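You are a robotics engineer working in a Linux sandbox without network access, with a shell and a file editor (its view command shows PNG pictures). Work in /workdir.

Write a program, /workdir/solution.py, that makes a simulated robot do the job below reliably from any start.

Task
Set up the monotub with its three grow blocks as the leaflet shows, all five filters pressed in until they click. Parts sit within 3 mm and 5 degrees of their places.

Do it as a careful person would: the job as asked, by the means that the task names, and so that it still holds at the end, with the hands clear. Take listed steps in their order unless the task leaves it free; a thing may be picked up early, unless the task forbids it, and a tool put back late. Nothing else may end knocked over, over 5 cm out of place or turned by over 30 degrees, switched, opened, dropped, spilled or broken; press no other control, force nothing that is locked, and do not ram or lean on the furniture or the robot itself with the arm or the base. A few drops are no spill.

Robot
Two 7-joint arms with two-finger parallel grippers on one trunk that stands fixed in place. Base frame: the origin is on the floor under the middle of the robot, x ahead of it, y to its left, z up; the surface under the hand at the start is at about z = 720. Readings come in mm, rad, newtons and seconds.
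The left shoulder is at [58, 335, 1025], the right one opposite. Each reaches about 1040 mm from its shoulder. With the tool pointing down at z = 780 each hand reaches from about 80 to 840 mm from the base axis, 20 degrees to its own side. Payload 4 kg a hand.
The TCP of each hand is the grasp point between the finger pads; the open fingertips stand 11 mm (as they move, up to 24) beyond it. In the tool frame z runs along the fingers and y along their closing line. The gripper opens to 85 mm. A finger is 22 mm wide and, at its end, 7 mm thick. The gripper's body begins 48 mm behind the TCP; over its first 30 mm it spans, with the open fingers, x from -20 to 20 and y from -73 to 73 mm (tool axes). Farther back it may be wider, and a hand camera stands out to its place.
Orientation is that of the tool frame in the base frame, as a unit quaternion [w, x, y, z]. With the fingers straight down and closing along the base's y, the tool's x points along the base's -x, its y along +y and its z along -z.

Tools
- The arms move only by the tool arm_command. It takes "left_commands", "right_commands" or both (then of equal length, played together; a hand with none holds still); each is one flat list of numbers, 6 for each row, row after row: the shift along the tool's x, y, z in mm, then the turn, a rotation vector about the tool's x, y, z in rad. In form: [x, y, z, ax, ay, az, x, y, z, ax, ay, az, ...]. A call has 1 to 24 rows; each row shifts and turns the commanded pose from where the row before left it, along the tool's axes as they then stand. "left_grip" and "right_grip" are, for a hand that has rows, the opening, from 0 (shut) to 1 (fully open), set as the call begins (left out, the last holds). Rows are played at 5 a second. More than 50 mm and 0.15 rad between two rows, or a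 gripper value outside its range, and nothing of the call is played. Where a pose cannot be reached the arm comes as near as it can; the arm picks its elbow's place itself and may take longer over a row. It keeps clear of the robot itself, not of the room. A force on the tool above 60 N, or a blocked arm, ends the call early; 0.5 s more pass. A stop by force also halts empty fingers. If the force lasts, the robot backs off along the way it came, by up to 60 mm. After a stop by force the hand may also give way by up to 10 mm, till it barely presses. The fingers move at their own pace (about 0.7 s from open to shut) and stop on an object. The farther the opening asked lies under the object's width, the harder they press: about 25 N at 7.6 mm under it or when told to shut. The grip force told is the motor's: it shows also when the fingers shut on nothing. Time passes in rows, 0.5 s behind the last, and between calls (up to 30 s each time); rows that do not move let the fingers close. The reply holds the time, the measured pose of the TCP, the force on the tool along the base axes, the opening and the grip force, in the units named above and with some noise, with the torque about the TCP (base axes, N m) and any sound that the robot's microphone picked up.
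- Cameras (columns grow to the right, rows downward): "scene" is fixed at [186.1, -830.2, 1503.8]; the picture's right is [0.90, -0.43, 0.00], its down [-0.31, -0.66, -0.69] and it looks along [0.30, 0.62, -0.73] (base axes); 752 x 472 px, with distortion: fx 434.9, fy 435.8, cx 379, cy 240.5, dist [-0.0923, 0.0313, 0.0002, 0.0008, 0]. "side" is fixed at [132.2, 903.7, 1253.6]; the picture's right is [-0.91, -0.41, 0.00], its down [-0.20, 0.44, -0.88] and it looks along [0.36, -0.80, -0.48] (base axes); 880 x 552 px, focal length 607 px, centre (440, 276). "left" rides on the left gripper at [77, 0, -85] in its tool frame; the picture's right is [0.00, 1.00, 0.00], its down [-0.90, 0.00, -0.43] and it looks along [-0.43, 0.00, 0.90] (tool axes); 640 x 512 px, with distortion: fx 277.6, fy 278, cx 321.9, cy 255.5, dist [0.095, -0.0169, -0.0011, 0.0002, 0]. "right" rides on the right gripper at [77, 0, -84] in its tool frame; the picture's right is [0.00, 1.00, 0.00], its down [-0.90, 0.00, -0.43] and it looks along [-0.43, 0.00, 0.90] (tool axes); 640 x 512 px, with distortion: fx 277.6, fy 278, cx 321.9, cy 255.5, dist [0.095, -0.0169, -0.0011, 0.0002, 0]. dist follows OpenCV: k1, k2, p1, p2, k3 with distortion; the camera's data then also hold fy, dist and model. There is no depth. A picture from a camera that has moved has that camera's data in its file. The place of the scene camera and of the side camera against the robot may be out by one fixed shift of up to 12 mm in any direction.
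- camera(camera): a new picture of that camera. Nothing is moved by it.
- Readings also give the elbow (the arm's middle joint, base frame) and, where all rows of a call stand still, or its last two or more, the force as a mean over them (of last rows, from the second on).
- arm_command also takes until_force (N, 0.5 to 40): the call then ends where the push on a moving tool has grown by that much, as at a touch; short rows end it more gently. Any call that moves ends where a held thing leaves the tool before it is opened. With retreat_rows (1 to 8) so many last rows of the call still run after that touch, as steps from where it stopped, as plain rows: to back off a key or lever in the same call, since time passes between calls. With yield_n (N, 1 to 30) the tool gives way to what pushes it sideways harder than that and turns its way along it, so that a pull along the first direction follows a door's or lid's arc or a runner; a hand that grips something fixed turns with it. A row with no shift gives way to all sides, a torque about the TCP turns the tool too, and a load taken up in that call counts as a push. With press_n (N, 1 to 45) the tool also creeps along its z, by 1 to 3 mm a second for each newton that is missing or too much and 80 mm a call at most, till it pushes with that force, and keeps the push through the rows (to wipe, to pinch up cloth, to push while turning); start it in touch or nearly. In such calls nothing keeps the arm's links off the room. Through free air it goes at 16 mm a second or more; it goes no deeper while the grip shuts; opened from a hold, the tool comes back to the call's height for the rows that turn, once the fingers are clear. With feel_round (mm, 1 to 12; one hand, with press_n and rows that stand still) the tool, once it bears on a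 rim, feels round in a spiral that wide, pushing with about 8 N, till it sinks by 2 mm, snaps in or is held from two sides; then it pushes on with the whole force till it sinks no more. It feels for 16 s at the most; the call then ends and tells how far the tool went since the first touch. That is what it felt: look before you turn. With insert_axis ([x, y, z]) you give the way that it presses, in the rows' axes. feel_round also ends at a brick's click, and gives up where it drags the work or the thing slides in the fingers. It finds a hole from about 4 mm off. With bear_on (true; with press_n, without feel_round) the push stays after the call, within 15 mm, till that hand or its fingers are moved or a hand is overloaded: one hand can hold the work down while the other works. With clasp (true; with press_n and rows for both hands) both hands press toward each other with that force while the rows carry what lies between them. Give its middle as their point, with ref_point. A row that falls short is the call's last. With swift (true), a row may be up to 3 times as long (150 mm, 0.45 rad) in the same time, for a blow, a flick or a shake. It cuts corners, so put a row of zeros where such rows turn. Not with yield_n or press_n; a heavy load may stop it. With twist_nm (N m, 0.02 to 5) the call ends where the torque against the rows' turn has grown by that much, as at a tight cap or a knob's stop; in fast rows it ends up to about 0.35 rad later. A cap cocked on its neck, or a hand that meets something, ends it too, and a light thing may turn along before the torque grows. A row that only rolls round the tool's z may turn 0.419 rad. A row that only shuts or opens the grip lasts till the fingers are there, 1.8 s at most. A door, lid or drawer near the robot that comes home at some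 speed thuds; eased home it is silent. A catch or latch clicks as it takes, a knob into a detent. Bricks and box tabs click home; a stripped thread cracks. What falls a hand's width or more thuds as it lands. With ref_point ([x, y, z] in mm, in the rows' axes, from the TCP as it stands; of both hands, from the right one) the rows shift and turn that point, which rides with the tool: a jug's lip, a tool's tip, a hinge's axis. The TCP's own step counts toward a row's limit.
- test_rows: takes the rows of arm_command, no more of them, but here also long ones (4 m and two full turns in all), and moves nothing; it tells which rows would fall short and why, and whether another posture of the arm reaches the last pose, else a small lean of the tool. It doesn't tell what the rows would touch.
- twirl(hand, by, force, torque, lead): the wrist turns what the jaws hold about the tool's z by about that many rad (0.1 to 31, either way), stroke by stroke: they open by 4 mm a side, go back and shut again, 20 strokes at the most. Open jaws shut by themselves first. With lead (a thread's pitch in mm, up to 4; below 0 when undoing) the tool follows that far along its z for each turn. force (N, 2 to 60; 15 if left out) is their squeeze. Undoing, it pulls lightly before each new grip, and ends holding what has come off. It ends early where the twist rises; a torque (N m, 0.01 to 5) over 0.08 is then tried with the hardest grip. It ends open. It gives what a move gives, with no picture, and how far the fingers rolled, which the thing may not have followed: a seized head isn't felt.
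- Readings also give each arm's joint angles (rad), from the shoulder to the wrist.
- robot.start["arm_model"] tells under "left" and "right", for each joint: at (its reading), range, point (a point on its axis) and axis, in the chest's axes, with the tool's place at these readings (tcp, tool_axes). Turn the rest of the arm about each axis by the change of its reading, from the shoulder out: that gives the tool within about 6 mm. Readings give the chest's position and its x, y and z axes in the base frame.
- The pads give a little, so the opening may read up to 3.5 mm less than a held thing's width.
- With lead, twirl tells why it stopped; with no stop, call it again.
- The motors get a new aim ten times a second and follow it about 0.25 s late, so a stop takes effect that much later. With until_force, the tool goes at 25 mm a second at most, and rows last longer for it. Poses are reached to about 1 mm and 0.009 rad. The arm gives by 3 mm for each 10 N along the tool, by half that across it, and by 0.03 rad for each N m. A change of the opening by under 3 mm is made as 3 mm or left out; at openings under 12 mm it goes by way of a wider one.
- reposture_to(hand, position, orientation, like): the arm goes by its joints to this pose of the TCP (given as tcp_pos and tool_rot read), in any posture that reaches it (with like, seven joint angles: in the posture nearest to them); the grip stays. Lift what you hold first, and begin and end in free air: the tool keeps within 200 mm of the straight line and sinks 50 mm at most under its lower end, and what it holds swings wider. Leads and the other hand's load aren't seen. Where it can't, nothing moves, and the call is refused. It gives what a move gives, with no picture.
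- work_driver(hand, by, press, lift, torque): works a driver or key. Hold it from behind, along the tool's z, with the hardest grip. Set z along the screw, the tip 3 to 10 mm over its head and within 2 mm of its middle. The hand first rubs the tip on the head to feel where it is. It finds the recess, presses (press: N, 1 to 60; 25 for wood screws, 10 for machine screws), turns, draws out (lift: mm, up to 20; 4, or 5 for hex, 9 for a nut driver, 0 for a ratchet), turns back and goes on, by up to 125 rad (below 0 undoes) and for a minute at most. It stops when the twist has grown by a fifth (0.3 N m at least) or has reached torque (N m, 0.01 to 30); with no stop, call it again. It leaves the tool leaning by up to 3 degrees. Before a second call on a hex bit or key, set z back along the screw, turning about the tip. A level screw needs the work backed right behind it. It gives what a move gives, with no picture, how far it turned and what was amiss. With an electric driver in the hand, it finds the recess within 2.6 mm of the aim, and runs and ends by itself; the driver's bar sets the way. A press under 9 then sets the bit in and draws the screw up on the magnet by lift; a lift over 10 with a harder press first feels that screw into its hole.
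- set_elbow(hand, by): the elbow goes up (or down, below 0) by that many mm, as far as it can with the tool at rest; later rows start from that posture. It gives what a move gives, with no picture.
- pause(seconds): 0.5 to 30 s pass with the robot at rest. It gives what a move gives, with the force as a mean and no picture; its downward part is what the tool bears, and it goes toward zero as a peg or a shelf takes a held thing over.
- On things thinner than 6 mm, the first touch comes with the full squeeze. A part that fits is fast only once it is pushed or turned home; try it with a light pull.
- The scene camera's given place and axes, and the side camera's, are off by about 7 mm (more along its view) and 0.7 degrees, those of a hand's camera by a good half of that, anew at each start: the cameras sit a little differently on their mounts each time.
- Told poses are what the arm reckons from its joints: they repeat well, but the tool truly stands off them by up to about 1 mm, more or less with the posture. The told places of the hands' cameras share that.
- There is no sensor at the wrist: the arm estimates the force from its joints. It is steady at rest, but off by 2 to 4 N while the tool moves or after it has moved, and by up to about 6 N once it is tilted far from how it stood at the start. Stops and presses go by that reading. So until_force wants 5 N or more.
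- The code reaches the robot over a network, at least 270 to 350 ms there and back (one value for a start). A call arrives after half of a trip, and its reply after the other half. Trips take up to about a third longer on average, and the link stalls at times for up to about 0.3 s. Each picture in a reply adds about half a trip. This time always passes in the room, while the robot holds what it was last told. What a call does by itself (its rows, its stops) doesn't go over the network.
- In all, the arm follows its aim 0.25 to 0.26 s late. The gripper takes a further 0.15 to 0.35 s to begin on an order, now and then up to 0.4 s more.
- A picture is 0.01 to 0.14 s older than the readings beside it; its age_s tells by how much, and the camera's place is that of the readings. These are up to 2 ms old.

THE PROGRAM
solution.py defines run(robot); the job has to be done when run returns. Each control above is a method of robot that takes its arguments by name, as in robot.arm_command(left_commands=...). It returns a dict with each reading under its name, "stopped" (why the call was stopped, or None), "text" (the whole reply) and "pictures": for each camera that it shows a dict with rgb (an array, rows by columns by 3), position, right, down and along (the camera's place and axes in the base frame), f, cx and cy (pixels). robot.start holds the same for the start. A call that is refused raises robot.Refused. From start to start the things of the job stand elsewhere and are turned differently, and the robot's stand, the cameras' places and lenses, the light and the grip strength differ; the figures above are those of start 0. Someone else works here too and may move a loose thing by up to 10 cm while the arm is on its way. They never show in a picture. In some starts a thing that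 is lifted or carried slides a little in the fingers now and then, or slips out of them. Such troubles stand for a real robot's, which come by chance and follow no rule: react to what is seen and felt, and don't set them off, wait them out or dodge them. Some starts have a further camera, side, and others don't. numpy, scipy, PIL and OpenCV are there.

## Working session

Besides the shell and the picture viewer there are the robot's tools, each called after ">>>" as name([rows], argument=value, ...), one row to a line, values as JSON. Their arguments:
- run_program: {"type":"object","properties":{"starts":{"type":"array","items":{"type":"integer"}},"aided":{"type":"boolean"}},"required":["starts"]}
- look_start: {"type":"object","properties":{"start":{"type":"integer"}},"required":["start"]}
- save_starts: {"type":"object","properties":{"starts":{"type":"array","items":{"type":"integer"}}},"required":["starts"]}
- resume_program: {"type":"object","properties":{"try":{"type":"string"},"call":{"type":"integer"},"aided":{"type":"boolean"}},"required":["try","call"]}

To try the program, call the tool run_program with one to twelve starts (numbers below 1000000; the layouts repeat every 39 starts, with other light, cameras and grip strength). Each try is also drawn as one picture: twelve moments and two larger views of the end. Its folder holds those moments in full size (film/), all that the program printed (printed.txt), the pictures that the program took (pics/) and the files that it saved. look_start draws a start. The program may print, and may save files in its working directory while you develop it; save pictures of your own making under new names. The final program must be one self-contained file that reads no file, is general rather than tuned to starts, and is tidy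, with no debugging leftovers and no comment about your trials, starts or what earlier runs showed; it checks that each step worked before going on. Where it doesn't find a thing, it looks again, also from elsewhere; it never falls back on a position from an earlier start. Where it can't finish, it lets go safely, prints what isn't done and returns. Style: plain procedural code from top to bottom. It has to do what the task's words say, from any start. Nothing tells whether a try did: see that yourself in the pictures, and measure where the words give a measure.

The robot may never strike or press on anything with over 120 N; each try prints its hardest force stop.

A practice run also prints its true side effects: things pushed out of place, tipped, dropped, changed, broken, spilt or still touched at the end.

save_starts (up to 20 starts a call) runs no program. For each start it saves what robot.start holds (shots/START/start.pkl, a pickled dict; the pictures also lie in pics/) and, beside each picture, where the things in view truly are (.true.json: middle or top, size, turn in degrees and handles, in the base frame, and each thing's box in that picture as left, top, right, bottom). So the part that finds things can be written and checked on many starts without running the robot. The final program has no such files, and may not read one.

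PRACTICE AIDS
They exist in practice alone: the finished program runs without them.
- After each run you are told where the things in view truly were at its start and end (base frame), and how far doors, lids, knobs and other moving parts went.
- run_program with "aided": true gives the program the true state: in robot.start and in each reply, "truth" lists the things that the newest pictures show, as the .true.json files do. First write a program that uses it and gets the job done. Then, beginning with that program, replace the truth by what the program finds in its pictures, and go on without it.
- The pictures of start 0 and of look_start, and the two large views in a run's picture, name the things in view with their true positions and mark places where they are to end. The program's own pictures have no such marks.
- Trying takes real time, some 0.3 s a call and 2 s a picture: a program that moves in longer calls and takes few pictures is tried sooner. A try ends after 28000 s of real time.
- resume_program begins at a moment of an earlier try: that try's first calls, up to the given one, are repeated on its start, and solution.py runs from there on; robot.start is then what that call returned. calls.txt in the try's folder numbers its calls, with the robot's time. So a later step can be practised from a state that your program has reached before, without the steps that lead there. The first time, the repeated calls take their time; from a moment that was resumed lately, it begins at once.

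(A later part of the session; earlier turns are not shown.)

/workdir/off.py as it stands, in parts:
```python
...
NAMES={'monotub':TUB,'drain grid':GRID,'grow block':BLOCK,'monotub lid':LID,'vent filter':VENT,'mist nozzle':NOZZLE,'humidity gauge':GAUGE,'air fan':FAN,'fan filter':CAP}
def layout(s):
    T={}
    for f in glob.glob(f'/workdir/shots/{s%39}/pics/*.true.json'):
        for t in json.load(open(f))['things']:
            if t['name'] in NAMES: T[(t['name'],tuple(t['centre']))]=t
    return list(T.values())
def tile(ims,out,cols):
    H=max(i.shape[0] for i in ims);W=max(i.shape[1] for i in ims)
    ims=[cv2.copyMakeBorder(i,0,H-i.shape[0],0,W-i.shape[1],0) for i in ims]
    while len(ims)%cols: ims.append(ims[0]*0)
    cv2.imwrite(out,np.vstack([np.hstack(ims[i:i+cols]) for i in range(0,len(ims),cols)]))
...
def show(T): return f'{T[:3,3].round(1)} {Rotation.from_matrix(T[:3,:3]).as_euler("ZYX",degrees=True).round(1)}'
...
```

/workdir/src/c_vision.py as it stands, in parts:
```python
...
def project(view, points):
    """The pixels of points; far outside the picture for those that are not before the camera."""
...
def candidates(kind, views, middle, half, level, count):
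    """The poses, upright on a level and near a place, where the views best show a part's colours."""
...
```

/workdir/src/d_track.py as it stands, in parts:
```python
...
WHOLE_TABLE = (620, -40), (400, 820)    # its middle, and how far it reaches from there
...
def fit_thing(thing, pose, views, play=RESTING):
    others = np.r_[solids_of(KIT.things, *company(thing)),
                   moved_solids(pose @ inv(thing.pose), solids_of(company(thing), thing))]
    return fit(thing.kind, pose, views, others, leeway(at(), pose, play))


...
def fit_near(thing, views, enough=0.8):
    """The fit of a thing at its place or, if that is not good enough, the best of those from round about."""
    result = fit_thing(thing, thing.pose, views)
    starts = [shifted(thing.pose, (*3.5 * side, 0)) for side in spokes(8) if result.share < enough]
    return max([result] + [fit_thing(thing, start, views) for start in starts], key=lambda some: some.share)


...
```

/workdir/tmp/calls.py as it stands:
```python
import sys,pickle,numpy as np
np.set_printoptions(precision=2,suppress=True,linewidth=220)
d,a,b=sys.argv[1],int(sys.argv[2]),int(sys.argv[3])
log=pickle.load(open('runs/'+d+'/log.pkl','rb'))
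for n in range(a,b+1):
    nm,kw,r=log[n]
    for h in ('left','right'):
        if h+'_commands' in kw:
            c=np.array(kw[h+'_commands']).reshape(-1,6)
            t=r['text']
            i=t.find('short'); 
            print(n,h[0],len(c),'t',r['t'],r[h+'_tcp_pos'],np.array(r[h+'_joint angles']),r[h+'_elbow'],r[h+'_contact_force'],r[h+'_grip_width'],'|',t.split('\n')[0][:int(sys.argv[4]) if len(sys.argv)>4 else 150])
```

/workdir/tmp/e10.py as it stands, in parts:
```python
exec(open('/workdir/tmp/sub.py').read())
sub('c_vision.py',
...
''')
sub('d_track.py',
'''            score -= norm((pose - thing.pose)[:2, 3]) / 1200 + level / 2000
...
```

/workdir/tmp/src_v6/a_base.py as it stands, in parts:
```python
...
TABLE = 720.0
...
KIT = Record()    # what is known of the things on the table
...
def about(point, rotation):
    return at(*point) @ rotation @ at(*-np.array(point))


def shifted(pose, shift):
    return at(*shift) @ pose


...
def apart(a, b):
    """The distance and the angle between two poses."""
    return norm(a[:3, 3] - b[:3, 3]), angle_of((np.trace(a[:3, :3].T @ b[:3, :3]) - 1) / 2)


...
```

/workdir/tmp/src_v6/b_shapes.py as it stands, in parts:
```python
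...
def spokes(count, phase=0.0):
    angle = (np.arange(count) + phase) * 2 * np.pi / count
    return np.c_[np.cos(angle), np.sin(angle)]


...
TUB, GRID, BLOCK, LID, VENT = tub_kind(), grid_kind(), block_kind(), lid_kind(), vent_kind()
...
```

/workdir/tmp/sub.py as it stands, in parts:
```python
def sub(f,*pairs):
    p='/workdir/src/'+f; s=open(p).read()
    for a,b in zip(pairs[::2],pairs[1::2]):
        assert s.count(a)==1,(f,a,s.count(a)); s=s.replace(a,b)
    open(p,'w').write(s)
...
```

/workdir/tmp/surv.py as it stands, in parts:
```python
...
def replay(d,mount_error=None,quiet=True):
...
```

```bash
cd /workdir && awk '$1>=138 && $1<=200' runs/027_start87/log.txt | cut -c1-200; python3 tmp/calls.py 027_start87 146 186 0 | cut -c1-75,120-200
```

```text
138 t309 locate tub (0.4 -0.3 -0.0 | -0.0 0.0 -0.1) 0.64 293
138 t309 in hand vent filter (-0.1 -0.0 0.1 | -0.2 -0.5 0.2) 0.75 77
138 t309 put vent filter [270.  -5.  -0.] 0.7
140 t315 locate tub (0.4 0.5 -0.0 | -0.0 0.0 0.4) 0.72 252
143 t321 locate tub (-0.8 -0.5 -0.0 | -0.0 0.0 -0.3) 0.71 286
143 t321 trim left -0.51 0.73 286
143 t321 in hand vent filter (0.2 -0.0 -0.5 | -0.1 -0.0 0.1) 0.71 77
147 t332 stopped stopped in row 11 (left hand): the force on the tool changed by as much as was asked; the  {'left': ('(546.6 80.0 827.1 | -179.3 4.8 90.4)', array([-0.2,  1.9,  0.4]))}
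147 t332 again (8.8 -0.9 0.2 | 0.2 -0.2 0.2) [-0.2  1.9  0.4]
148 t335 entered (6.9 -0.7 0.4 | -0.0 -0.4 0.2) [-0.5  9.8  2.1]
170 t361 pressed 22  [array([-1.5, 34. ,  5.3]), array([ -1.8, -39.6,   1.3])]
188 t391 locate tub (-3.2 -1.0 -0.0 | -0.0 0.0 -0.2) 0.64 280
188 t391 in hand vent filter (-1.4 0.2 3.0 | -0.2 4.4 -0.3) 0.74 75
190 t394 locate tub (0.6 -0.2 -0.0 | -0.0 0.0 0.0) 0.69 319
190 t394 in hand vent filter (0.0 0.0 -0.0 | -0.0 -0.0 -0.2) 0.74 75
190 t394 put vent filter [270.  -9.  -1.] 0.6
192 t399 locate tub (0.3 0.8 -0.0 | -0.0 0.0 0.3) 0.74 252
195 t406 locate tub (-0.3 -1.0 -0.0 | -0.0 0.0 -0.3) 0.69 305
195 t406 in hand vent filter (0.0 -0.0 -0.1 | 0.1 0.1 0.1) 0.74 75
199 t416 entered (1.2 0.1 -0.5 | -0.2 0.2 0.3) [0.3 1.2 0.5]
146 l 2 t 329.1 [545.7, 88.3, 826.6] [ 0.74  0.81  0.57  1.51 -0.59  0.98 -] 37.0 | 
147 l 12 t 332.1 [546.6, 80.0, 827.1] [ 0.75  0.81  0.57  1.48 -0.59  1.   4] 37.0 | 
148 l 9 t 334.7 [546.2, 77.9, 827.3] [ 0.76  0.81  0.57  1.48 -0.59  1.   -] 37.0 | 
149 l 2 t 335.9 [546.2, 77.6, 827.3] [ 0.76  0.82  0.58  1.48 -0.58  1.   -5] 37.0 | 
149 r 2 t 335.9 [544.6, -247.4, 857.9] [ 0.01  0.65 -0.26  1.61  0.2   0.911.4] 2.6 | 
150 l 2 t 337.1 [546.1, 77.5, 827.2] [ 0.76  0.81  0.57  1.49 -0.59  0.99 -8] 37.0 | 
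150 r 2 t 337.1 [544.6, -247.4, 857.9] [ 0.01  0.65 -0.26  1.61  0.2   0.911.0] 2.6 | 
151 l 2 t 338.3 [546.2, 77.4, 827.2] [ 0.76  0.81  0.57  1.48 -0.58  0.99 -0] 37.0 | 
151 r 2 t 338.3 [544.6, -247.5, 857.9] [ 0.01  0.65 -0.26  1.61  0.21  0.91 1.1] 2.6 | 
152 l 2 t 339.5 [546.2, 77.5, 827.5] [ 0.76  0.82  0.58  1.48 -0.58  1.   -4] 37.0 | 
152 r 2 t 339.5 [544.6, -247.5, 857.9] [ 0.01  0.65 -0.26  1.61  0.21  0.91 -0.5] 2.6 | 
153 l 2 t 340.7 [546.2, 77.3, 827.5] [ 0.76  0.82  0.58  1.48 -0.58  1.   -5] 37.0 | 
153 r 2 t 340.7 [544.6, -247.5, 857.9] [ 0.01  0.65 -0.25  1.61  0.21  0.92 1.6] 2.6 | 
154 l 2 t 341.9 [546.2, 77.2, 827.5] [ 0.76  0.82  0.58  1.48 -0.58  1.   -6] 37.0 | 
154 r 2 t 341.9 [544.5, -247.6, 857.9] [ 0.01  0.65 -0.25  1.61  0.21  0.92 1.4] 2.6 | 
155 l 2 t 343.1 [546.4, 77.1, 827.5] [ 0.76  0.82  0.58  1.48 -0.58  1.   -7] 37.0 | 
155 r 2 t 343.1 [544.6, -247.6, 857.9] [ 0.02  0.65 -0.25  1.61  0.21  0.92, -0.6] 3.3 | 
156 l 2 t 344.4 [546.4, 77.0, 827.5] [ 0.77  0.82  0.58  1.48 -0.58  1.   -6] 37.0 | 
156 r 2 t 344.4 [544.6, -247.6, 857.9] [ 0.02  0.65 -0.25  1.61  0.21  0.92, 3.0] 3.3 | 
157 l 2 t 345.6 [546.5, 76.5, 827.5] [ 0.77  0.82  0.58  1.47 -0.58  1.   -8] 37.0 | 
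157 r 2 t 345.6 [544.6, -247.6, 857.9] [ 0.02  0.65 -0.25  1.61  0.21  0.92 -0.5] 3.3 | 
158 l 2 t 346.8 [546.7, 76.4, 827.5] [ 0.77  0.82  0.58  1.47 -0.57  1.01 -6] 37.0 | 
158 r 2 t 346.8 [544.7, -247.6, 857.9] [ 0.02  0.65 -0.25  1.61  0.21  0.92, -0.5] 3.3 | 
159 l 2 t 348.0 [547.0, 76.4, 827.3] [ 0.77  0.82  0.58  1.47 -0.57  1.01 -5] 37.0 | 
159 r 2 t 348.0 [544.7, -247.6, 857.9] [ 0.02  0.65 -0.25  1.6   0.21  0.92, 0.2] 3.3 | 
160 l 2 t 349.2 [547.4, 76.2, 827.1] [ 0.77  0.83  0.58  1.46 -0.57  1.01 -2] 37.0 | 
160 r 2 t 349.2 [544.7, -247.6, 857.9] [ 0.02  0.65 -0.25  1.6   0.21  0.92, -0.2] 3.3 | 
161 l 2 t 350.4 [547.6, 76.2, 826.9] [ 0.77  0.83  0.58  1.47 -0.57  1.   -0] 37.0 | 
161 r 2 t 350.4 [544.7, -247.6, 857.9] [ 0.02  0.65 -0.25  1.6   0.21  0.92, 0.3] 3.3 | 
162 l 2 t 351.6 [547.9, 76.1, 826.7] [ 0.77  0.83  0.59  1.46 -0.57  1.01 -2] 37.0 | 
162 r 2 t 351.6 [544.7, -247.6, 857.9] [ 0.03  0.65 -0.24  1.6   0.21  0.92 -0.5] 3.3 | 
163 l 2 t 352.8 [548.1, 76.2, 826.7] [ 0.78  0.83  0.59  1.46 -0.57  1.01 -1] 37.0 | 
163 r 2 t 352.8 [544.7, -247.6, 857.8] [ 0.03  0.65 -0.24  1.6   0.21  0.92, 3.7] 3.3 | 
164 l 2 t 354.1 [548.2, 76.1, 826.8] [ 0.78  0.83  0.59  1.46 -0.57  1.01 -6] 37.0 | 
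164 r 2 t 354.1 [544.7, -247.5, 857.8] [ 0.03  0.65 -0.24  1.6   0.21  0.93, 3.7] 3.3 | 
165 l 2 t 355.2 [548.2, 76.1, 826.7] [ 0.78  0.83  0.59  1.46 -0.57  1.01 -6] 37.0 | 
165 r 2 t 355.2 [544.8, -247.5, 857.8] [ 0.03  0.66 -0.24  1.6   0.22  0.93, 1.4] 3.3 | 
166 l 2 t 356.5 [548.3, 76.0, 826.8] [ 0.78  0.83  0.59  1.46 -0.56  1.01 -9] 37.0 | 
166 r 2 t 356.5 [544.8, -247.5, 857.8] [ 0.03  0.65 -0.24  1.6   0.22  0.93, 0.7] 3.3 | 
167 l 2 t 357.7 [548.5, 76.0, 826.8] [ 0.78  0.83  0.59  1.45 -0.56  1.02 -6] 37.0 | 
167 r 2 t 357.7 [544.8, -247.4, 857.8] [ 0.04  0.66 -0.24  1.6   0.22  0.93, 1.3] 3.3 | 
168 l 2 t 358.9 [548.7, 76.1, 826.8] [ 0.78  0.83  0.59  1.45 -0.56  1.02 -4] 37.0 | 
168 r 2 t 358.9 [544.9, -247.3, 857.8] [ 0.04  0.66 -0.24  1.6   0.22  0.93, 3.8] 3.3 | 
169 l 2 t 360.1 [548.8, 76.1, 826.9] [ 0.78  0.83  0.59  1.45 -0.55  1.02 -4] 37.0 | 
169 r 2 t 360.1 [544.7, -247.0, 857.8] [ 0.04  0.66 -0.24  1.6   0.22  0.93, 4.5] 3.3 | 
170 l 2 t 361.3 [549.0, 76.3, 826.9] [ 0.78  0.83  0.59  1.45 -0.55  1.02 -3] 37.0 | 
170 r 2 t 361.3 [544.7, -246.7, 857.8] [ 0.04  0.66 -0.24  1.6   0.22  0.93, 1.3] 3.3 | 
171 l 2 t 362.5 [549.2, 76.8, 826.7] [ 0.78  0.83  0.59  1.45 -0.56  1.01 -7] 37.0 | 
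171 r 2 t 362.5 [544.8, -246.7, 857.8] [ 0.04  0.66 -0.24  1.6   0.22  0.93, 0.8] 3.3 | 
172 l 2 t 363.7 [549.2, 77.0, 826.4] [ 0.77  0.83  0.59  1.46 -0.57  1.01 -3] 37.0 | 
172 r 2 t 363.7 [544.8, -246.8, 857.8] [ 0.03  0.65 -0.24  1.6   0.21  0.92, 0.6] 3.3 | 
173 l 2 t 364.9 [549.3, 77.2, 826.2] [ 0.77  0.83  0.58  1.47 -0.58  1.   -] 37.0 | 
173 r 2 t 364.9 [544.8, -247.0, 857.8] [ 0.02  0.65 -0.25  1.61  0.21  0.92, -0.7] 3.3 | 
174 l 2 t 366.1 [549.0, 77.5, 826.2] [ 0.76  0.82  0.58  1.47 -0.58  0.99 -] 37.0 | 
174 r 2 t 366.1 [544.8, -247.1, 857.8] [ 0.02  0.65 -0.25  1.61  0.21  0.92, -0.7] 2.6 | 
175 l 2 t 367.3 [548.8, 77.6, 826.2] [ 0.76  0.82  0.58  1.48 -0.58  0.99 -] 37.0 | 
175 r 2 t 367.3 [544.7, -247.2, 857.8] [ 0.02  0.65 -0.25  1.61  0.2   0.92, 2.2] 2.6 | 
176 l 2 t 368.5 [548.5, 77.6, 826.3] [ 0.76  0.82  0.57  1.48 -0.58  0.99 -] 37.0 | 
176 r 2 t 368.5 [544.8, -247.3, 857.8] [ 0.02  0.65 -0.25  1.61  0.2   0.92, -0.6] 2.6 | 
177 l 2 t 369.7 [548.2, 77.4, 826.3] [ 0.76  0.82  0.57  1.48 -0.58  0.99 -] 37.0 | 
177 r 2 t 369.7 [544.8, -247.4, 857.8] [ 0.01  0.65 -0.25  1.61  0.2   0.91, -0.6] 2.6 | 
178 l 2 t 370.9 [548.1, 77.4, 826.4] [ 0.76  0.82  0.57  1.48 -0.58  0.99 -] 37.0 | 
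178 r 2 t 370.9 [544.8, -247.5, 857.8] [ 0.01  0.65 -0.25  1.61  0.2   0.91 -0.7] 2.6 | 
179 l 2 t 372.1 [548.0, 77.4, 826.4] [ 0.76  0.82  0.57  1.48 -0.59  0.99 -] 37.0 | 
179 r 2 t 372.1 [544.9, -247.6, 857.8] [ 0.01  0.65 -0.25  1.61  0.2   0.91 -0.7] 2.6 | 
180 l 2 t 373.3 [548.0, 77.4, 826.4] [ 0.75  0.81  0.57  1.49 -0.59  0.99 -] 37.0 | 
180 r 2 t 373.3 [544.8, -247.5, 857.6] [ 0.01  0.65 -0.25  1.61  0.2   0.91 -0.6] 2.6 | 
181 l 13 t 376.7 [545.5, 105.1, 826.0] [ 0.7   0.79  0.56  1.54 -0.59  0.961.0] 37.0 | 
182 l 4 t 378.3 [545.7, 111.4, 856.5] [ 0.71  0.74  0.58  1.51 -0.55  1.03 6] 37.0 | 
183 r 3 t 380.6 [545.3, -246.3, 857.4] [ 0.01  0.65 -0.26  1.61  0.2   0.91-0.9] 20.8 | 
184 r 5 t 382.4 [545.0, -243.7, 902.1] [ 0.01  0.59 -0.27  1.55  0.17  1.021.6] 20.8 | 
185 r 2 t 383.6 [545.4, -245.9, 901.8] [ 0.    0.59 -0.27  1.55  0.17  1.021.7] 20.8 | 
186 r 15 t 388.4 [380.6, -500.5, 1021.6] [-0.67  0.17 -0.21  1.76  0.04  1., -1.4] 85.1 | 
```

```bash
cd /workdir && cp -r src tmp/src_v7 && python3 - <<'E'
exec(open('/workdir/tmp/sub.py').read())
sub('d_track.py','''    """The fit of a thing at its place or, if that is not good enough, the best of those from round about."""
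    result = fit_thing(thing, thing.pose, views)
    starts = [shifted(thing.pose, (*3.5 * side, 0)) for side in spokes(8) if result.share < enough]
    return max([result] + [fit_thing(thing, start, views) for start in starts], key=lambda some: some.share)
''','''    """The fit of a thing at its place or, if that is not good enough, a clearly better one from round about."""
    fits = [fit_thing(thing, thing.pose, views)]
    fits += [fit_thing(thing, shifted(thing.pose, (*3.5 * side, 0)), views) for side in spokes(8)
             if fits[0].share < enough]
    return max(fits, key=lambda some: some.share - min(apart(some.pose, thing.pose)[0], 5) / 100)
''')
E
pkill -f tmp/surv.py; cat tmp/surv0.txt | tail -n +61; export OPENBLAS_NUM_THREADS=1; time python3 tmp/surv.py runs/029_start217 runs/029_start218 runs/028_start195 runs/028_start206 runs/026_start19 runs/024_start14 runs/027_start101 runs/027_start87
```

```text
028_start210 tours 1 cpu 39 big 0.80 0.90 0.75 blocks 0.90 0.86 0.85 small 0.66 worst 1.3 rot 0.4 0.3
029_start211 tours 2 cpu 41 big 0.89 0.87 0.73 blocks 0.92 0.95 0.93 small 0.71 worst 1.7 rot 0.1 0.8
029_start212 tours 1 cpu 40 big 0.86 0.85 0.66 blocks 0.92 0.94 0.91 small 0.71 worst 1.5 rot 0.4 0.3
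029_start213 tours 3 cpu 43 big 0.75 0.88 0.77 blocks 0.92 0.91 0.71 small 0.00 worst 999.0 rot 0.6 0.7
029_start214 tours 1 cpu 39 big 0.91 0.84 0.78 blocks 0.96 0.95 0.91 small 0.66 worst 1.5 rot 0.3 0.5
029_start215 tours 1 cpu 37 big 0.89 0.87 0.81 blocks 0.92 0.95 0.87 small 0.76 worst 1.2 rot 0.3 0.4
029_start217 tours 1 cpu 38 big 0.84 0.89 0.75 blocks 0.89 0.92 0.88 small 0.57 worst 1.8 rot 0.3 0.4
029_start218 tours 1 cpu 35 big 0.81 0.90 0.65 blocks 0.88 0.90 0.81 small 0.68 worst 1.3 rot 0.4 0.3
028_start195 tours 3 cpu 53 big 0.85 0.89 0.67 blocks 0.91 0.82 0.84 small 0.00 worst 999.0 rot 0.4 0.5
028_start206 tours 1 cpu 41 big 0.77 0.85 0.81 blocks 0.86 0.89 0.92 small 0.49 worst 1.3 rot 0.4 0.3
026_start19 tours 1 cpu 38 big 0.89 0.82 0.82 blocks 0.96 0.94 0.93 small 0.52 worst 1.3 rot 0.4 0.1
024_start14 tours 1 cpu 36 big 0.87 0.85 0.71 blocks 0.93 0.92 0.91 small 0.55 worst 1.4 rot 0.1 0.4
027_start101 tours 1 cpu 37 big 0.85 0.92 0.58 blocks 0.92 0.86 0.79 small 0.67 worst 1.2 rot 0.4 0.5
027_start87 tours 1 cpu 41 big 0.81 0.90 0.60 blocks 0.90 0.76 0.90 small 0.73 worst 2.0 rot 0.4 0.1
real	2m55.480s
user	5m21.716s
sys	0m4.197s
```

```bash
cd /workdir && for d in 028_start195 029_start213 029_start211; do echo $d; awk '$1<=30' runs/$d/log.txt | grep -v survey | cut -c1-140 | grep -n "None\|UNSURE\|sight\|EXAM" ; awk '$1<=40' runs/$d/log.txt | grep "search" | tail -3 | cut -c1-140; done
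```

```text
028_start195
9:11 t20 search vent filter None
10:11 t20 search vent filter None
11 t20 search fan filter ('(405.5 -495.1 720.0 | -0.0 0.0 0.9)', (0.92), (1.37), 221)
21 t68 search vent filter ('(409.7 236.3 720.0 | -0.0 -0.0 93.3)', (0.74), (1.23), 227)
21 t68 search vent filter ('(402.3 183.8 720.0 | 0.0 -0.0 103.3)', (0.43), (0.87), 228)
029_start213
10:11 t20 search vent filter None
15:21 t67 search vent filter None
11 t20 search fan filter ('(298.7 -506.6 720.0 | -0.0 0.0 0.3)', (0.57), (1.01), 84)
21 t67 search vent filter None
31 t87 search vent filter ('(326.0 -270.6 720.0 | 0.0 0.0 123.0)', (0.48), (0.81), 89)
029_start211
10:11 t20 search vent filter None
11 t20 search fan ('(463.0 -536.9 720.0 | 0.0 -0.0 37.2)', (0.75), (1.31), 244)
11 t20 search fan filter ('(415.2 -431.5 720.0 | -0.0 0.0 -0.2)', (0.82), (1.54), 300)
21 t70 search vent filter ('(410.1 -270.6 720.0 | 0.0 -0.0 -95.4)', (0.83), (1.31), 227)
```

```bash
cd /workdir && cat > tmp/v1.py <<'E'
import sys; sys.path.insert(0,'/workdir'); sys.path.insert(0,'/workdir/tmp')
import off, surv
from off import *
d=sys.argv[1]
out,n,dt,views=surv.replay(d)
T=layout(int(d.split('start')[-1]))
print([ (t['centre'],t['yaw']) for t in T if t['name']=='vent filter'])
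print([show(t.pose) for t in KIT.things if t.kind is VENT])
ims=[]
for t in T:
    if t['name']!='vent filter': continue
    P=np.array(t['centre'],float)
    print(P, [(show(p),round(float(s),2)) for p,s in candidates(VENT,views,P[:2],(30,30),TABLE,2)])
    for v in views:
        uv=project(v,P[None])[0]; M=np.array([[3,0,90-3*uv[0]],[0,3,90-3*uv[1]]])
        ims.append(cv2.warpAffine(np.clip(v.image[:,:,::-1],0,255).astype(np.uint8),M,(180,180),flags=cv2.INTER_CUBIC))
tile(ims,sys.argv[2],len(views))
print([(show(p),round(float(s),2)) for p,s in candidates(VENT,views,*WHOLE_TABLE,TABLE,8)])
E
export OPENBLAS_NUM_THREADS=1; python3 tmp/v1.py runs/028_start195 tmp/a.png > tmp/o1.txt & python3 tmp/v1.py runs/029_start213 tmp/b.png > tmp/o2.txt; wait; cat tmp/o1.txt tmp/o2.txt; sed -n '/^def vent_kind/,/^def nozzle/p' src/b_shapes.py
```

```text
[([410.0, 236.0, 738.0], -24.0), ([398.0, 183.0, 738.0], -22.0), ([408.0, -294.0, 738.0], -58.0), ([425.0, -234.0, 738.0], -60.0)]
['[ 407.6 -293.9  720. ] [-120.   -0.   -0.]', '[ 425.  -233.8  720. ] [-121.7    0.    -0. ]', '[409.8 236.2 720. ] [94.4  0.   0. ]', '[  620.   -40. -2000.] [0. 0. 0.]']
[410. 236. 738.] [('[414. 234. 720.] [-15.   0.   0.]', 0.47), ('[430. 254. 720.] [165.   0.   0.]', 0.1)]
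[398. 183. 738.] [('[406. 181. 720.] [120.   0.   0.]', 0.21)]
[ 408. -294.  738.] [('[ 418. -296.  720.] [180.   0.   0.]', 0.5)]
[ 425. -234.  738.] [('[ 435. -230.  720.] [-150.    0.    0.]', 0.44), ('[ 433. -256.  720.] [15.  0.  0.]', 0.11)]
[('[ 418. -296.  720.] [180.   0.   0.]', 0.5), ('[414. 234. 720.] [-15.   0.   0.]', 0.47), ('[ 434. -230.  720.] [-150.    0.    0.]', 0.44), ('[296. 280. 720.] [0. 0. 0.]', 0.23), ('[ 236. -320.  720.] [0. 0. 0.]', 0.23), ('[ 718. -712.  720.] [180.   0.   0.]', 0.22), ('[724. 728. 720.] [180.   0.   0.]', 0.22), ('[410. 182. 720.] [135.   0.   0.]', 0.21)]
[([307.0, 142.0, 738.0], -39.0), ([403.0, 189.0, 738.0], -27.0), ([316.0, -280.0, 738.0], -9.0), ([431.0, -283.0, 738.0], -45.0)]
['[307.8 143.2 720. ] [78.9  0.  -0. ]', '[ 430.  -282.7  720. ] [-107.2    0.    -0. ]', '[404.1 189.9 720. ] [90.3  0.   0. ]', '[  620.   -40. -2000.] [0. 0. 0.]']
[307. 142. 738.] [('[315. 142. 720.] [180.   0.   0.]', 0.57), ('[293. 130. 720.] [-60.   0.   0.]', 0.08)]
[403. 189. 738.] [('[417. 189. 720.] [165.   0.   0.]', 0.36), ('[395. 177. 720.] [-45.   0.   0.]', 0.1)]
[ 316. -280.  738.] [('[ 322. -292.  720.] [105.   0.   0.]', 0.19), ('[ 310. -254.  720.] [30.  0.  0.]', 0.17)]
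[ 431. -283.  738.] [('[ 435. -279.  720.] [-135.    0.    0.]', 0.37), ('[ 441. -303.  720.] [30.  0.  0.]', 0.11)]
[('[316. 142. 720.] [180.   0.   0.]', 0.56), ('[ 436. -282.  720.] [-150.    0.    0.]', 0.37), ('[414. 188. 720.] [150.   0.   0.]', 0.35), ('[712. 712. 720.] [180.   0.   0.]', 0.22), ('[ 714. -714.  720.] [180.   0.   0.]', 0.21), ('[308. 234. 720.] [120.   0.   0.]', 0.2), ('[264. 274. 720.] [90.  0.  0.]', 0.2), ('[ 274. -300.  720.] [30.  0.  0.]', 0.19)]
def vent_kind():
    head = sides(spokes(8), [18.5] * 8, [6.7] * 8, 3.3)
    edges = profile(head, [(-9, -3.85), (0, -3.85), (0, 14.3), (-9, 14.3)]) + [flanks(20, -3, 13, 8)]
    edges += profile(circle(32), [(0, -15), (9.3, -15), (11.1, -13.2), (11.1, 0)])
    edges += [flanks(11.1, -13, -5), loop(circle(32), 14.5, 14.5, TOP)]
    axis = at(z=18.5) @ ry(90)
    return kind_of('vent filter', 360, [moved_edges(axis, edge) for edge in edges],
                   moved_solids(axis, [drum(18.5, -3.85, 14.3, count=8), drum(10.8, -14.5, 0)]),
                   [('orange', [13, 24], union(slab(9, 18.5, (5.2, 0)), slab(9, 10, (-6, 0))))],
                   likenesses=[about(axis[:3, 3], rx(roll)) for roll in range(0, 360, 45)])


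def nozzle_kind():
```

View /workdir/tmp/a.png

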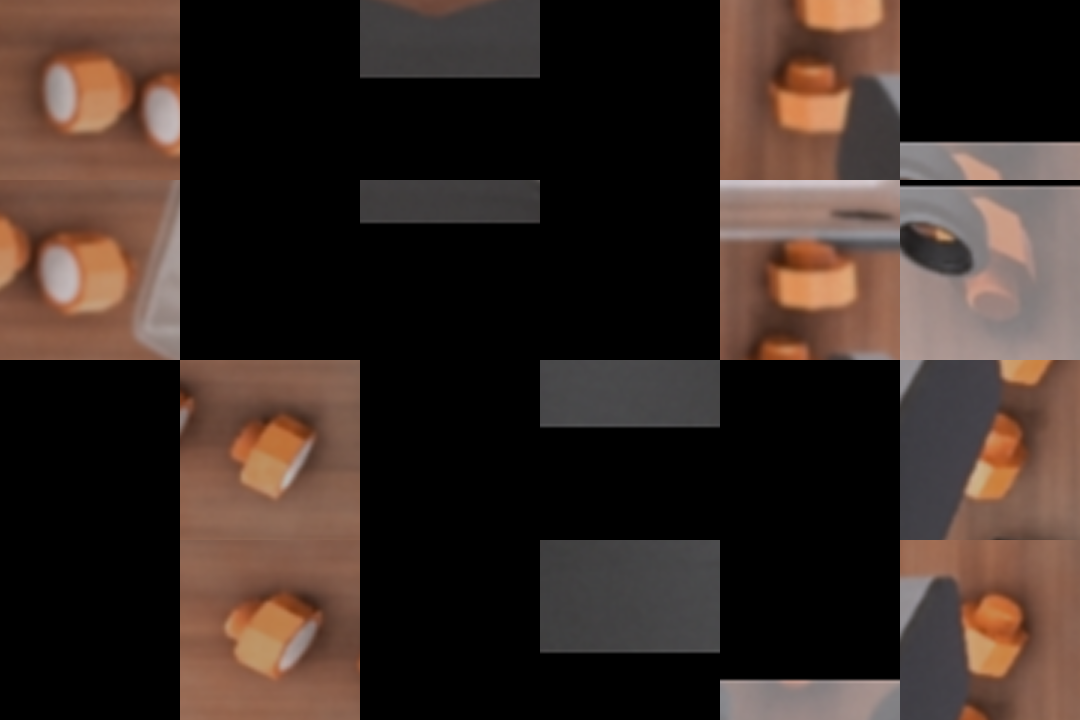

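View /workdir/tmp/b.png

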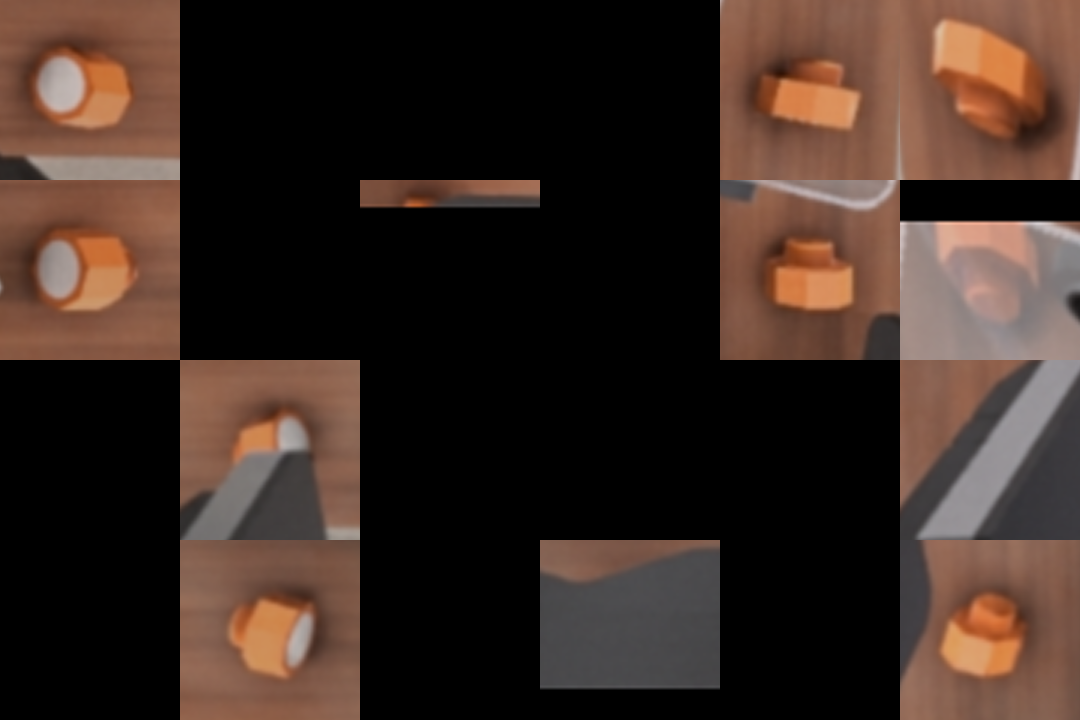

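```bash
cd /workdir && cat src/a_base.py
```

```text
"""Sets up the monotub with two arms, guided by the two hand cameras.

The parts are found by their colours and measured by fitting models of their edges to the pictures.
For each step of the leaflet a grip is planned, the part is taken, measured in the fingers, brought
to its seat and checked there. After a setback the table is looked over again and the step retried.

Lengths are in mm and angles in degrees. A pose is a 4 x 4 matrix, in the base frame unless said
otherwise. Each part has its own frame in the middle of its underside, with z up as it sits in the
finished kit.
"""
from functools import lru_cache
from itertools import islice, product
from types import SimpleNamespace as Record

import cv2
import numpy as np
from numpy.linalg import inv, norm
from scipy.spatial import ConvexHull
from scipy.spatial.transform import Rotation

TABLE = 720.0
HANDS = ('left', 'right')
OTHER = {'left': 'right', 'right': 'left'}
SIDE = {'left': 1, 'right': -1}
SHOULDER = {hand: np.array([58.0, 335.0 * SIDE[hand], 1025.0]) for hand in HANDS}
UPPER_ARM, FOREARM, WRIST_TO_TCP = 421.0, 314.0, 309.0
NEAREST, FARTHEST = 256.0, 726.0    # shoulder to wrist
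OPEN = 85.0
UP = np.array([0.0, 0.0, 1.0])

BOT = Record()    # the robot and its latest readings
KIT = Record()    # what is known of the things on the table


class Setback(Exception):
    """A step did not go as it should."""


def expect(condition, otherwise):
    if not condition:
        note('SETBACK', otherwise)  #D
        raise Setback(otherwise)


# ---------------------------------------------------------------- poses

def at(x=0.0, y=0.0, z=0.0):
    pose = np.eye(4)
    pose[:3, 3] = x, y, z
    return pose


def turn(vector):
    pose = np.eye(4)
    pose[:3, :3] = cv2.Rodrigues(np.radians(np.array(vector, float)))[0]
    return pose


def rx(angle):
    return turn([angle, 0, 0])


def ry(angle):
    return turn([0, angle, 0])


def rz(angle):
    return turn([0, 0, angle])


def about(point, rotation):
    return at(*point) @ rotation @ at(*-np.array(point))


def shifted(pose, shift):
    return at(*shift) @ pose


def raised(pose, height):
    return at(z=height) @ pose


def carry(pose, points):
    return np.asarray(points, float) @ pose[:3, :3].T + pose[:3, 3]


def unit(vectors):
    return vectors / np.maximum(norm(vectors, axis=-1, keepdims=True), 1e-9)


def angle_of(cosine):
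    return np.degrees(np.arccos(np.clip(cosine, -1, 1)))


def apart(a, b):
    """The distance and the angle between two poses."""
    return norm(a[:3, 3] - b[:3, 3]), angle_of((np.trace(a[:3, :3].T @ b[:3, :3]) - 1) / 2)


def heading(vector):
    return np.degrees(np.arctan2(vector[1], vector[0]))


def tilt_of(pose):
    return angle_of(pose[2, 2])


def halfway(a, b):
    """The mean of two poses that differ by a shift and a turn about their z."""
    change = inv(a) @ b
    return a @ at(*change[:3, 3] / 2) @ rz(heading(change[:3, 0]) / 2)


def pointing(yaw, pitch=0.0, roll=0.0):
    """The tool pointing down. At yaw 0 its camera is on the robot's side; pitch raises the camera."""
    return rz(yaw) @ ry(pitch) @ rx(roll) @ ry(180)


def way_out(tool, slant=0.0):
    """A way up that runs along the finger pads: the steepest one, or one at a slant to that."""
    return turn(slant * tool[:3, 1])[:3, :3] @ unit(UP - tool[:3, 1] * tool[2, 1])


# ---------------------------------------------------------------- moving the arms

def wrist_of(pose):
    return pose[:3, 3] - WRIST_TO_TCP * pose[:3, 2]


def elbow_of(hand, pose):
    """Where the elbow is with the tool at a pose, if it is as high as it can be."""
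    line = wrist_of(pose) - SHOULDER[hand]
    along = min((UPPER_ARM ** 2 - FOREARM ** 2 + line @ line) / (2 * norm(line)), UPPER_ARM)
    upward = unit(UP - unit(line) * unit(line)[2])
    return SHOULDER[hand] + along * unit(line) + np.sqrt(UPPER_ARM ** 2 - along ** 2) * upward


def tool_angles(hand, pose, twist=0.0):
    """Yaw, pitch and roll of the tool, the yaw counted through the range of the last joint."""
    level = (pose @ ry(180))[:3, :3]
    middle = heading(wrist_of(pose) - SHOULDER[hand]) + SIDE[hand] * (180 - twist)
    yaw = middle + (heading(level[:, 0]) - middle + 180) % 360 - 180
    return np.array([yaw, -np.degrees(np.arcsin(level[2, 0])), heading(level[2, :0:-1])])


def within_reach(hand, pose):
    """The pose, drawn in level toward the shoulder if the arm is too short for it."""
    line = wrist_of(pose) - SHOULDER[hand]
    excess = norm(line[:2]) - np.sqrt(max((FARTHEST + 6) ** 2 - line[2] ** 2, 1))
    return at(*(-max(excess, 0) * unit(line[:2]))) @ pose


def path_through(hand, poses, step):
    """Poses a step apart that lead from where the hand is through the given ones."""
    path = [BOT.tool[hand]]
    twist = np.degrees(BOT.reply[hand + '_joint angles'][6])
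    place, angles = path[0][:3, 3], tool_angles(hand, path[0], twist)
    for pose in poses:
        shift, swing = pose[:3, 3] - place, tool_angles(hand, pose) - angles
        if apart(pose, path[-1])[1] < 10 and abs(swing[0]) > 180:
            swing[0] -= 360 * np.sign(swing[0])
        count = int(max(norm(shift) / step, np.abs(swing).sum() / 8)) + 1
        path += [within_reach(hand, at(*(place + share * shift)) @ pointing(*(angles + share * swing)))
                 for share in np.arange(1, count + 1) / count]
        place, angles = pose[:3, 3], angles + swing
    return path


def rows_along(path):
    steps = [inv(a) @ b for a, b in zip(path, path[1:])]
    return [[*step[:3, 3], *Rotation.from_matrix(step[:3, :3]).as_rotvec()] for step in steps]


def keep(reply):
    BOT.reply = reply
    BOT.heard += str(reply.get('heard') or '')
    for hand in HANDS:
        w, x, y, z = reply[hand + '_tool_rot']
        BOT.tool[hand] = at(*reply[hand + '_tcp_pos'])
        BOT.tool[hand][:3, :3] = Rotation.from_quat([x, y, z, w]).as_matrix()


def width_of(hand):
    return BOT.reply[hand + '_grip_width']


def force_on(hand):
    return np.array(BOT.reply[hand + '_contact_force'])


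def send(rows, rest, opening=None, **options):
    """Sends rows for each hand named, and then some that stand still. Tells whether they ran to their end."""
    count = max(len(some) for some in rows.values()) + rest
    if opening is not None:
        options.update({hand + '_grip': float(np.clip(opening / OPEN, 0, 1)) for hand in rows})
    for first in range(0, count, 24):
        for hand, some in rows.items():
            some = (some + [[0.0] * 6] * count)[first:min(first + 24, count)]
            options[hand + '_commands'] = [float(value) for row in some for value in row]
        try:
            keep(BOT.robot.arm_command(**options))
        except BOT.robot.Refused as refusal:
            raise Setback(f'a move was refused: {refusal}')
        if BOT.reply['stopped']:
            note('stopped', BOT.reply['stopped'][:90], {h: (show(BOT.tool[h]), force_on(h)) for h in rows})  #D
            return False
    return True


def move(ways, step=40.0, rest=1, **options):
    """Moves each hand named in ways through its poses. Tells whether the move ran to its end."""
    return send({hand: rows_along(path_through(hand, poses, step)) for hand, poses in ways.items()}, rest, **options)


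def nudge(shifts):
    """Shifts the aim of each hand named in shifts, also where it bears on something."""
    send({hand: [[*(shift @ BOT.tool[hand][:3, :3]), 0, 0, 0]] for hand, shift in shifts.items()}, 1)


def set_grip(hand, opening):
    """Opens or shuts a hand where it is. Returns the opening that it comes to."""
    send({hand: []}, 3, opening)
    return width_of(hand)


def viewpoint(place, yaw, pitch):
    """The tool pose that puts the hand's camera at a place."""
    return at(*place) @ pointing(yaw, pitch) @ at(-77, 0, 85)
```

```bash
cd /workdir && python3 - <<'E'
import sys; sys.path.insert(0,'/workdir')
from off import *
d='runs/029_start213'
fs=sorted(glob.glob(d+'/pics/*_left.png')+glob.glob(d+'/pics/*_right.png'))[:8]
print(fs)
tile([cv2.resize(cv2.imread(f),None,fx=.6,fy=.6,interpolation=cv2.INTER_AREA) for f in fs],'tmp/a.png',4)
T=[t for s in range(39) for t in layout(s)]
for n in NAMES:
    P=np.array([t['centre'] for t in T if t['name']==n]); print(n,P[:,0].min(),P[:,0].max(),np.abs(P[:,1]).min(),np.abs(P[:,1]).max())
E
```

```text
['runs/029_start213/pics/000_left.png', 'runs/029_start213/pics/000_right.png', 'runs/029_start213/pics/004_left.png', 'runs/029_start213/pics/005_right.png', 'runs/029_start213/pics/007_left.png', 'runs/029_start213/pics/009_right.png', 'runs/029_start213/pics/011_left.png', 'runs/029_start213/pics/014_right.png']
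monotub 450.0 681.0 0.0 216.0
drain grid 614.0 925.0 31.0 473.0
grow block 317.0 786.0 42.0 689.0
monotub lid 578.0 783.0 213.0 566.0
vent filter 294.0 692.0 11.0 442.0
mist nozzle 310.0 588.0 113.0 695.0
humidity gauge 316.0 789.0 20.0 717.0
air fan 294.0 689.0 212.0 766.0
fan filter 299.0 632.0 114.0 687.0
```

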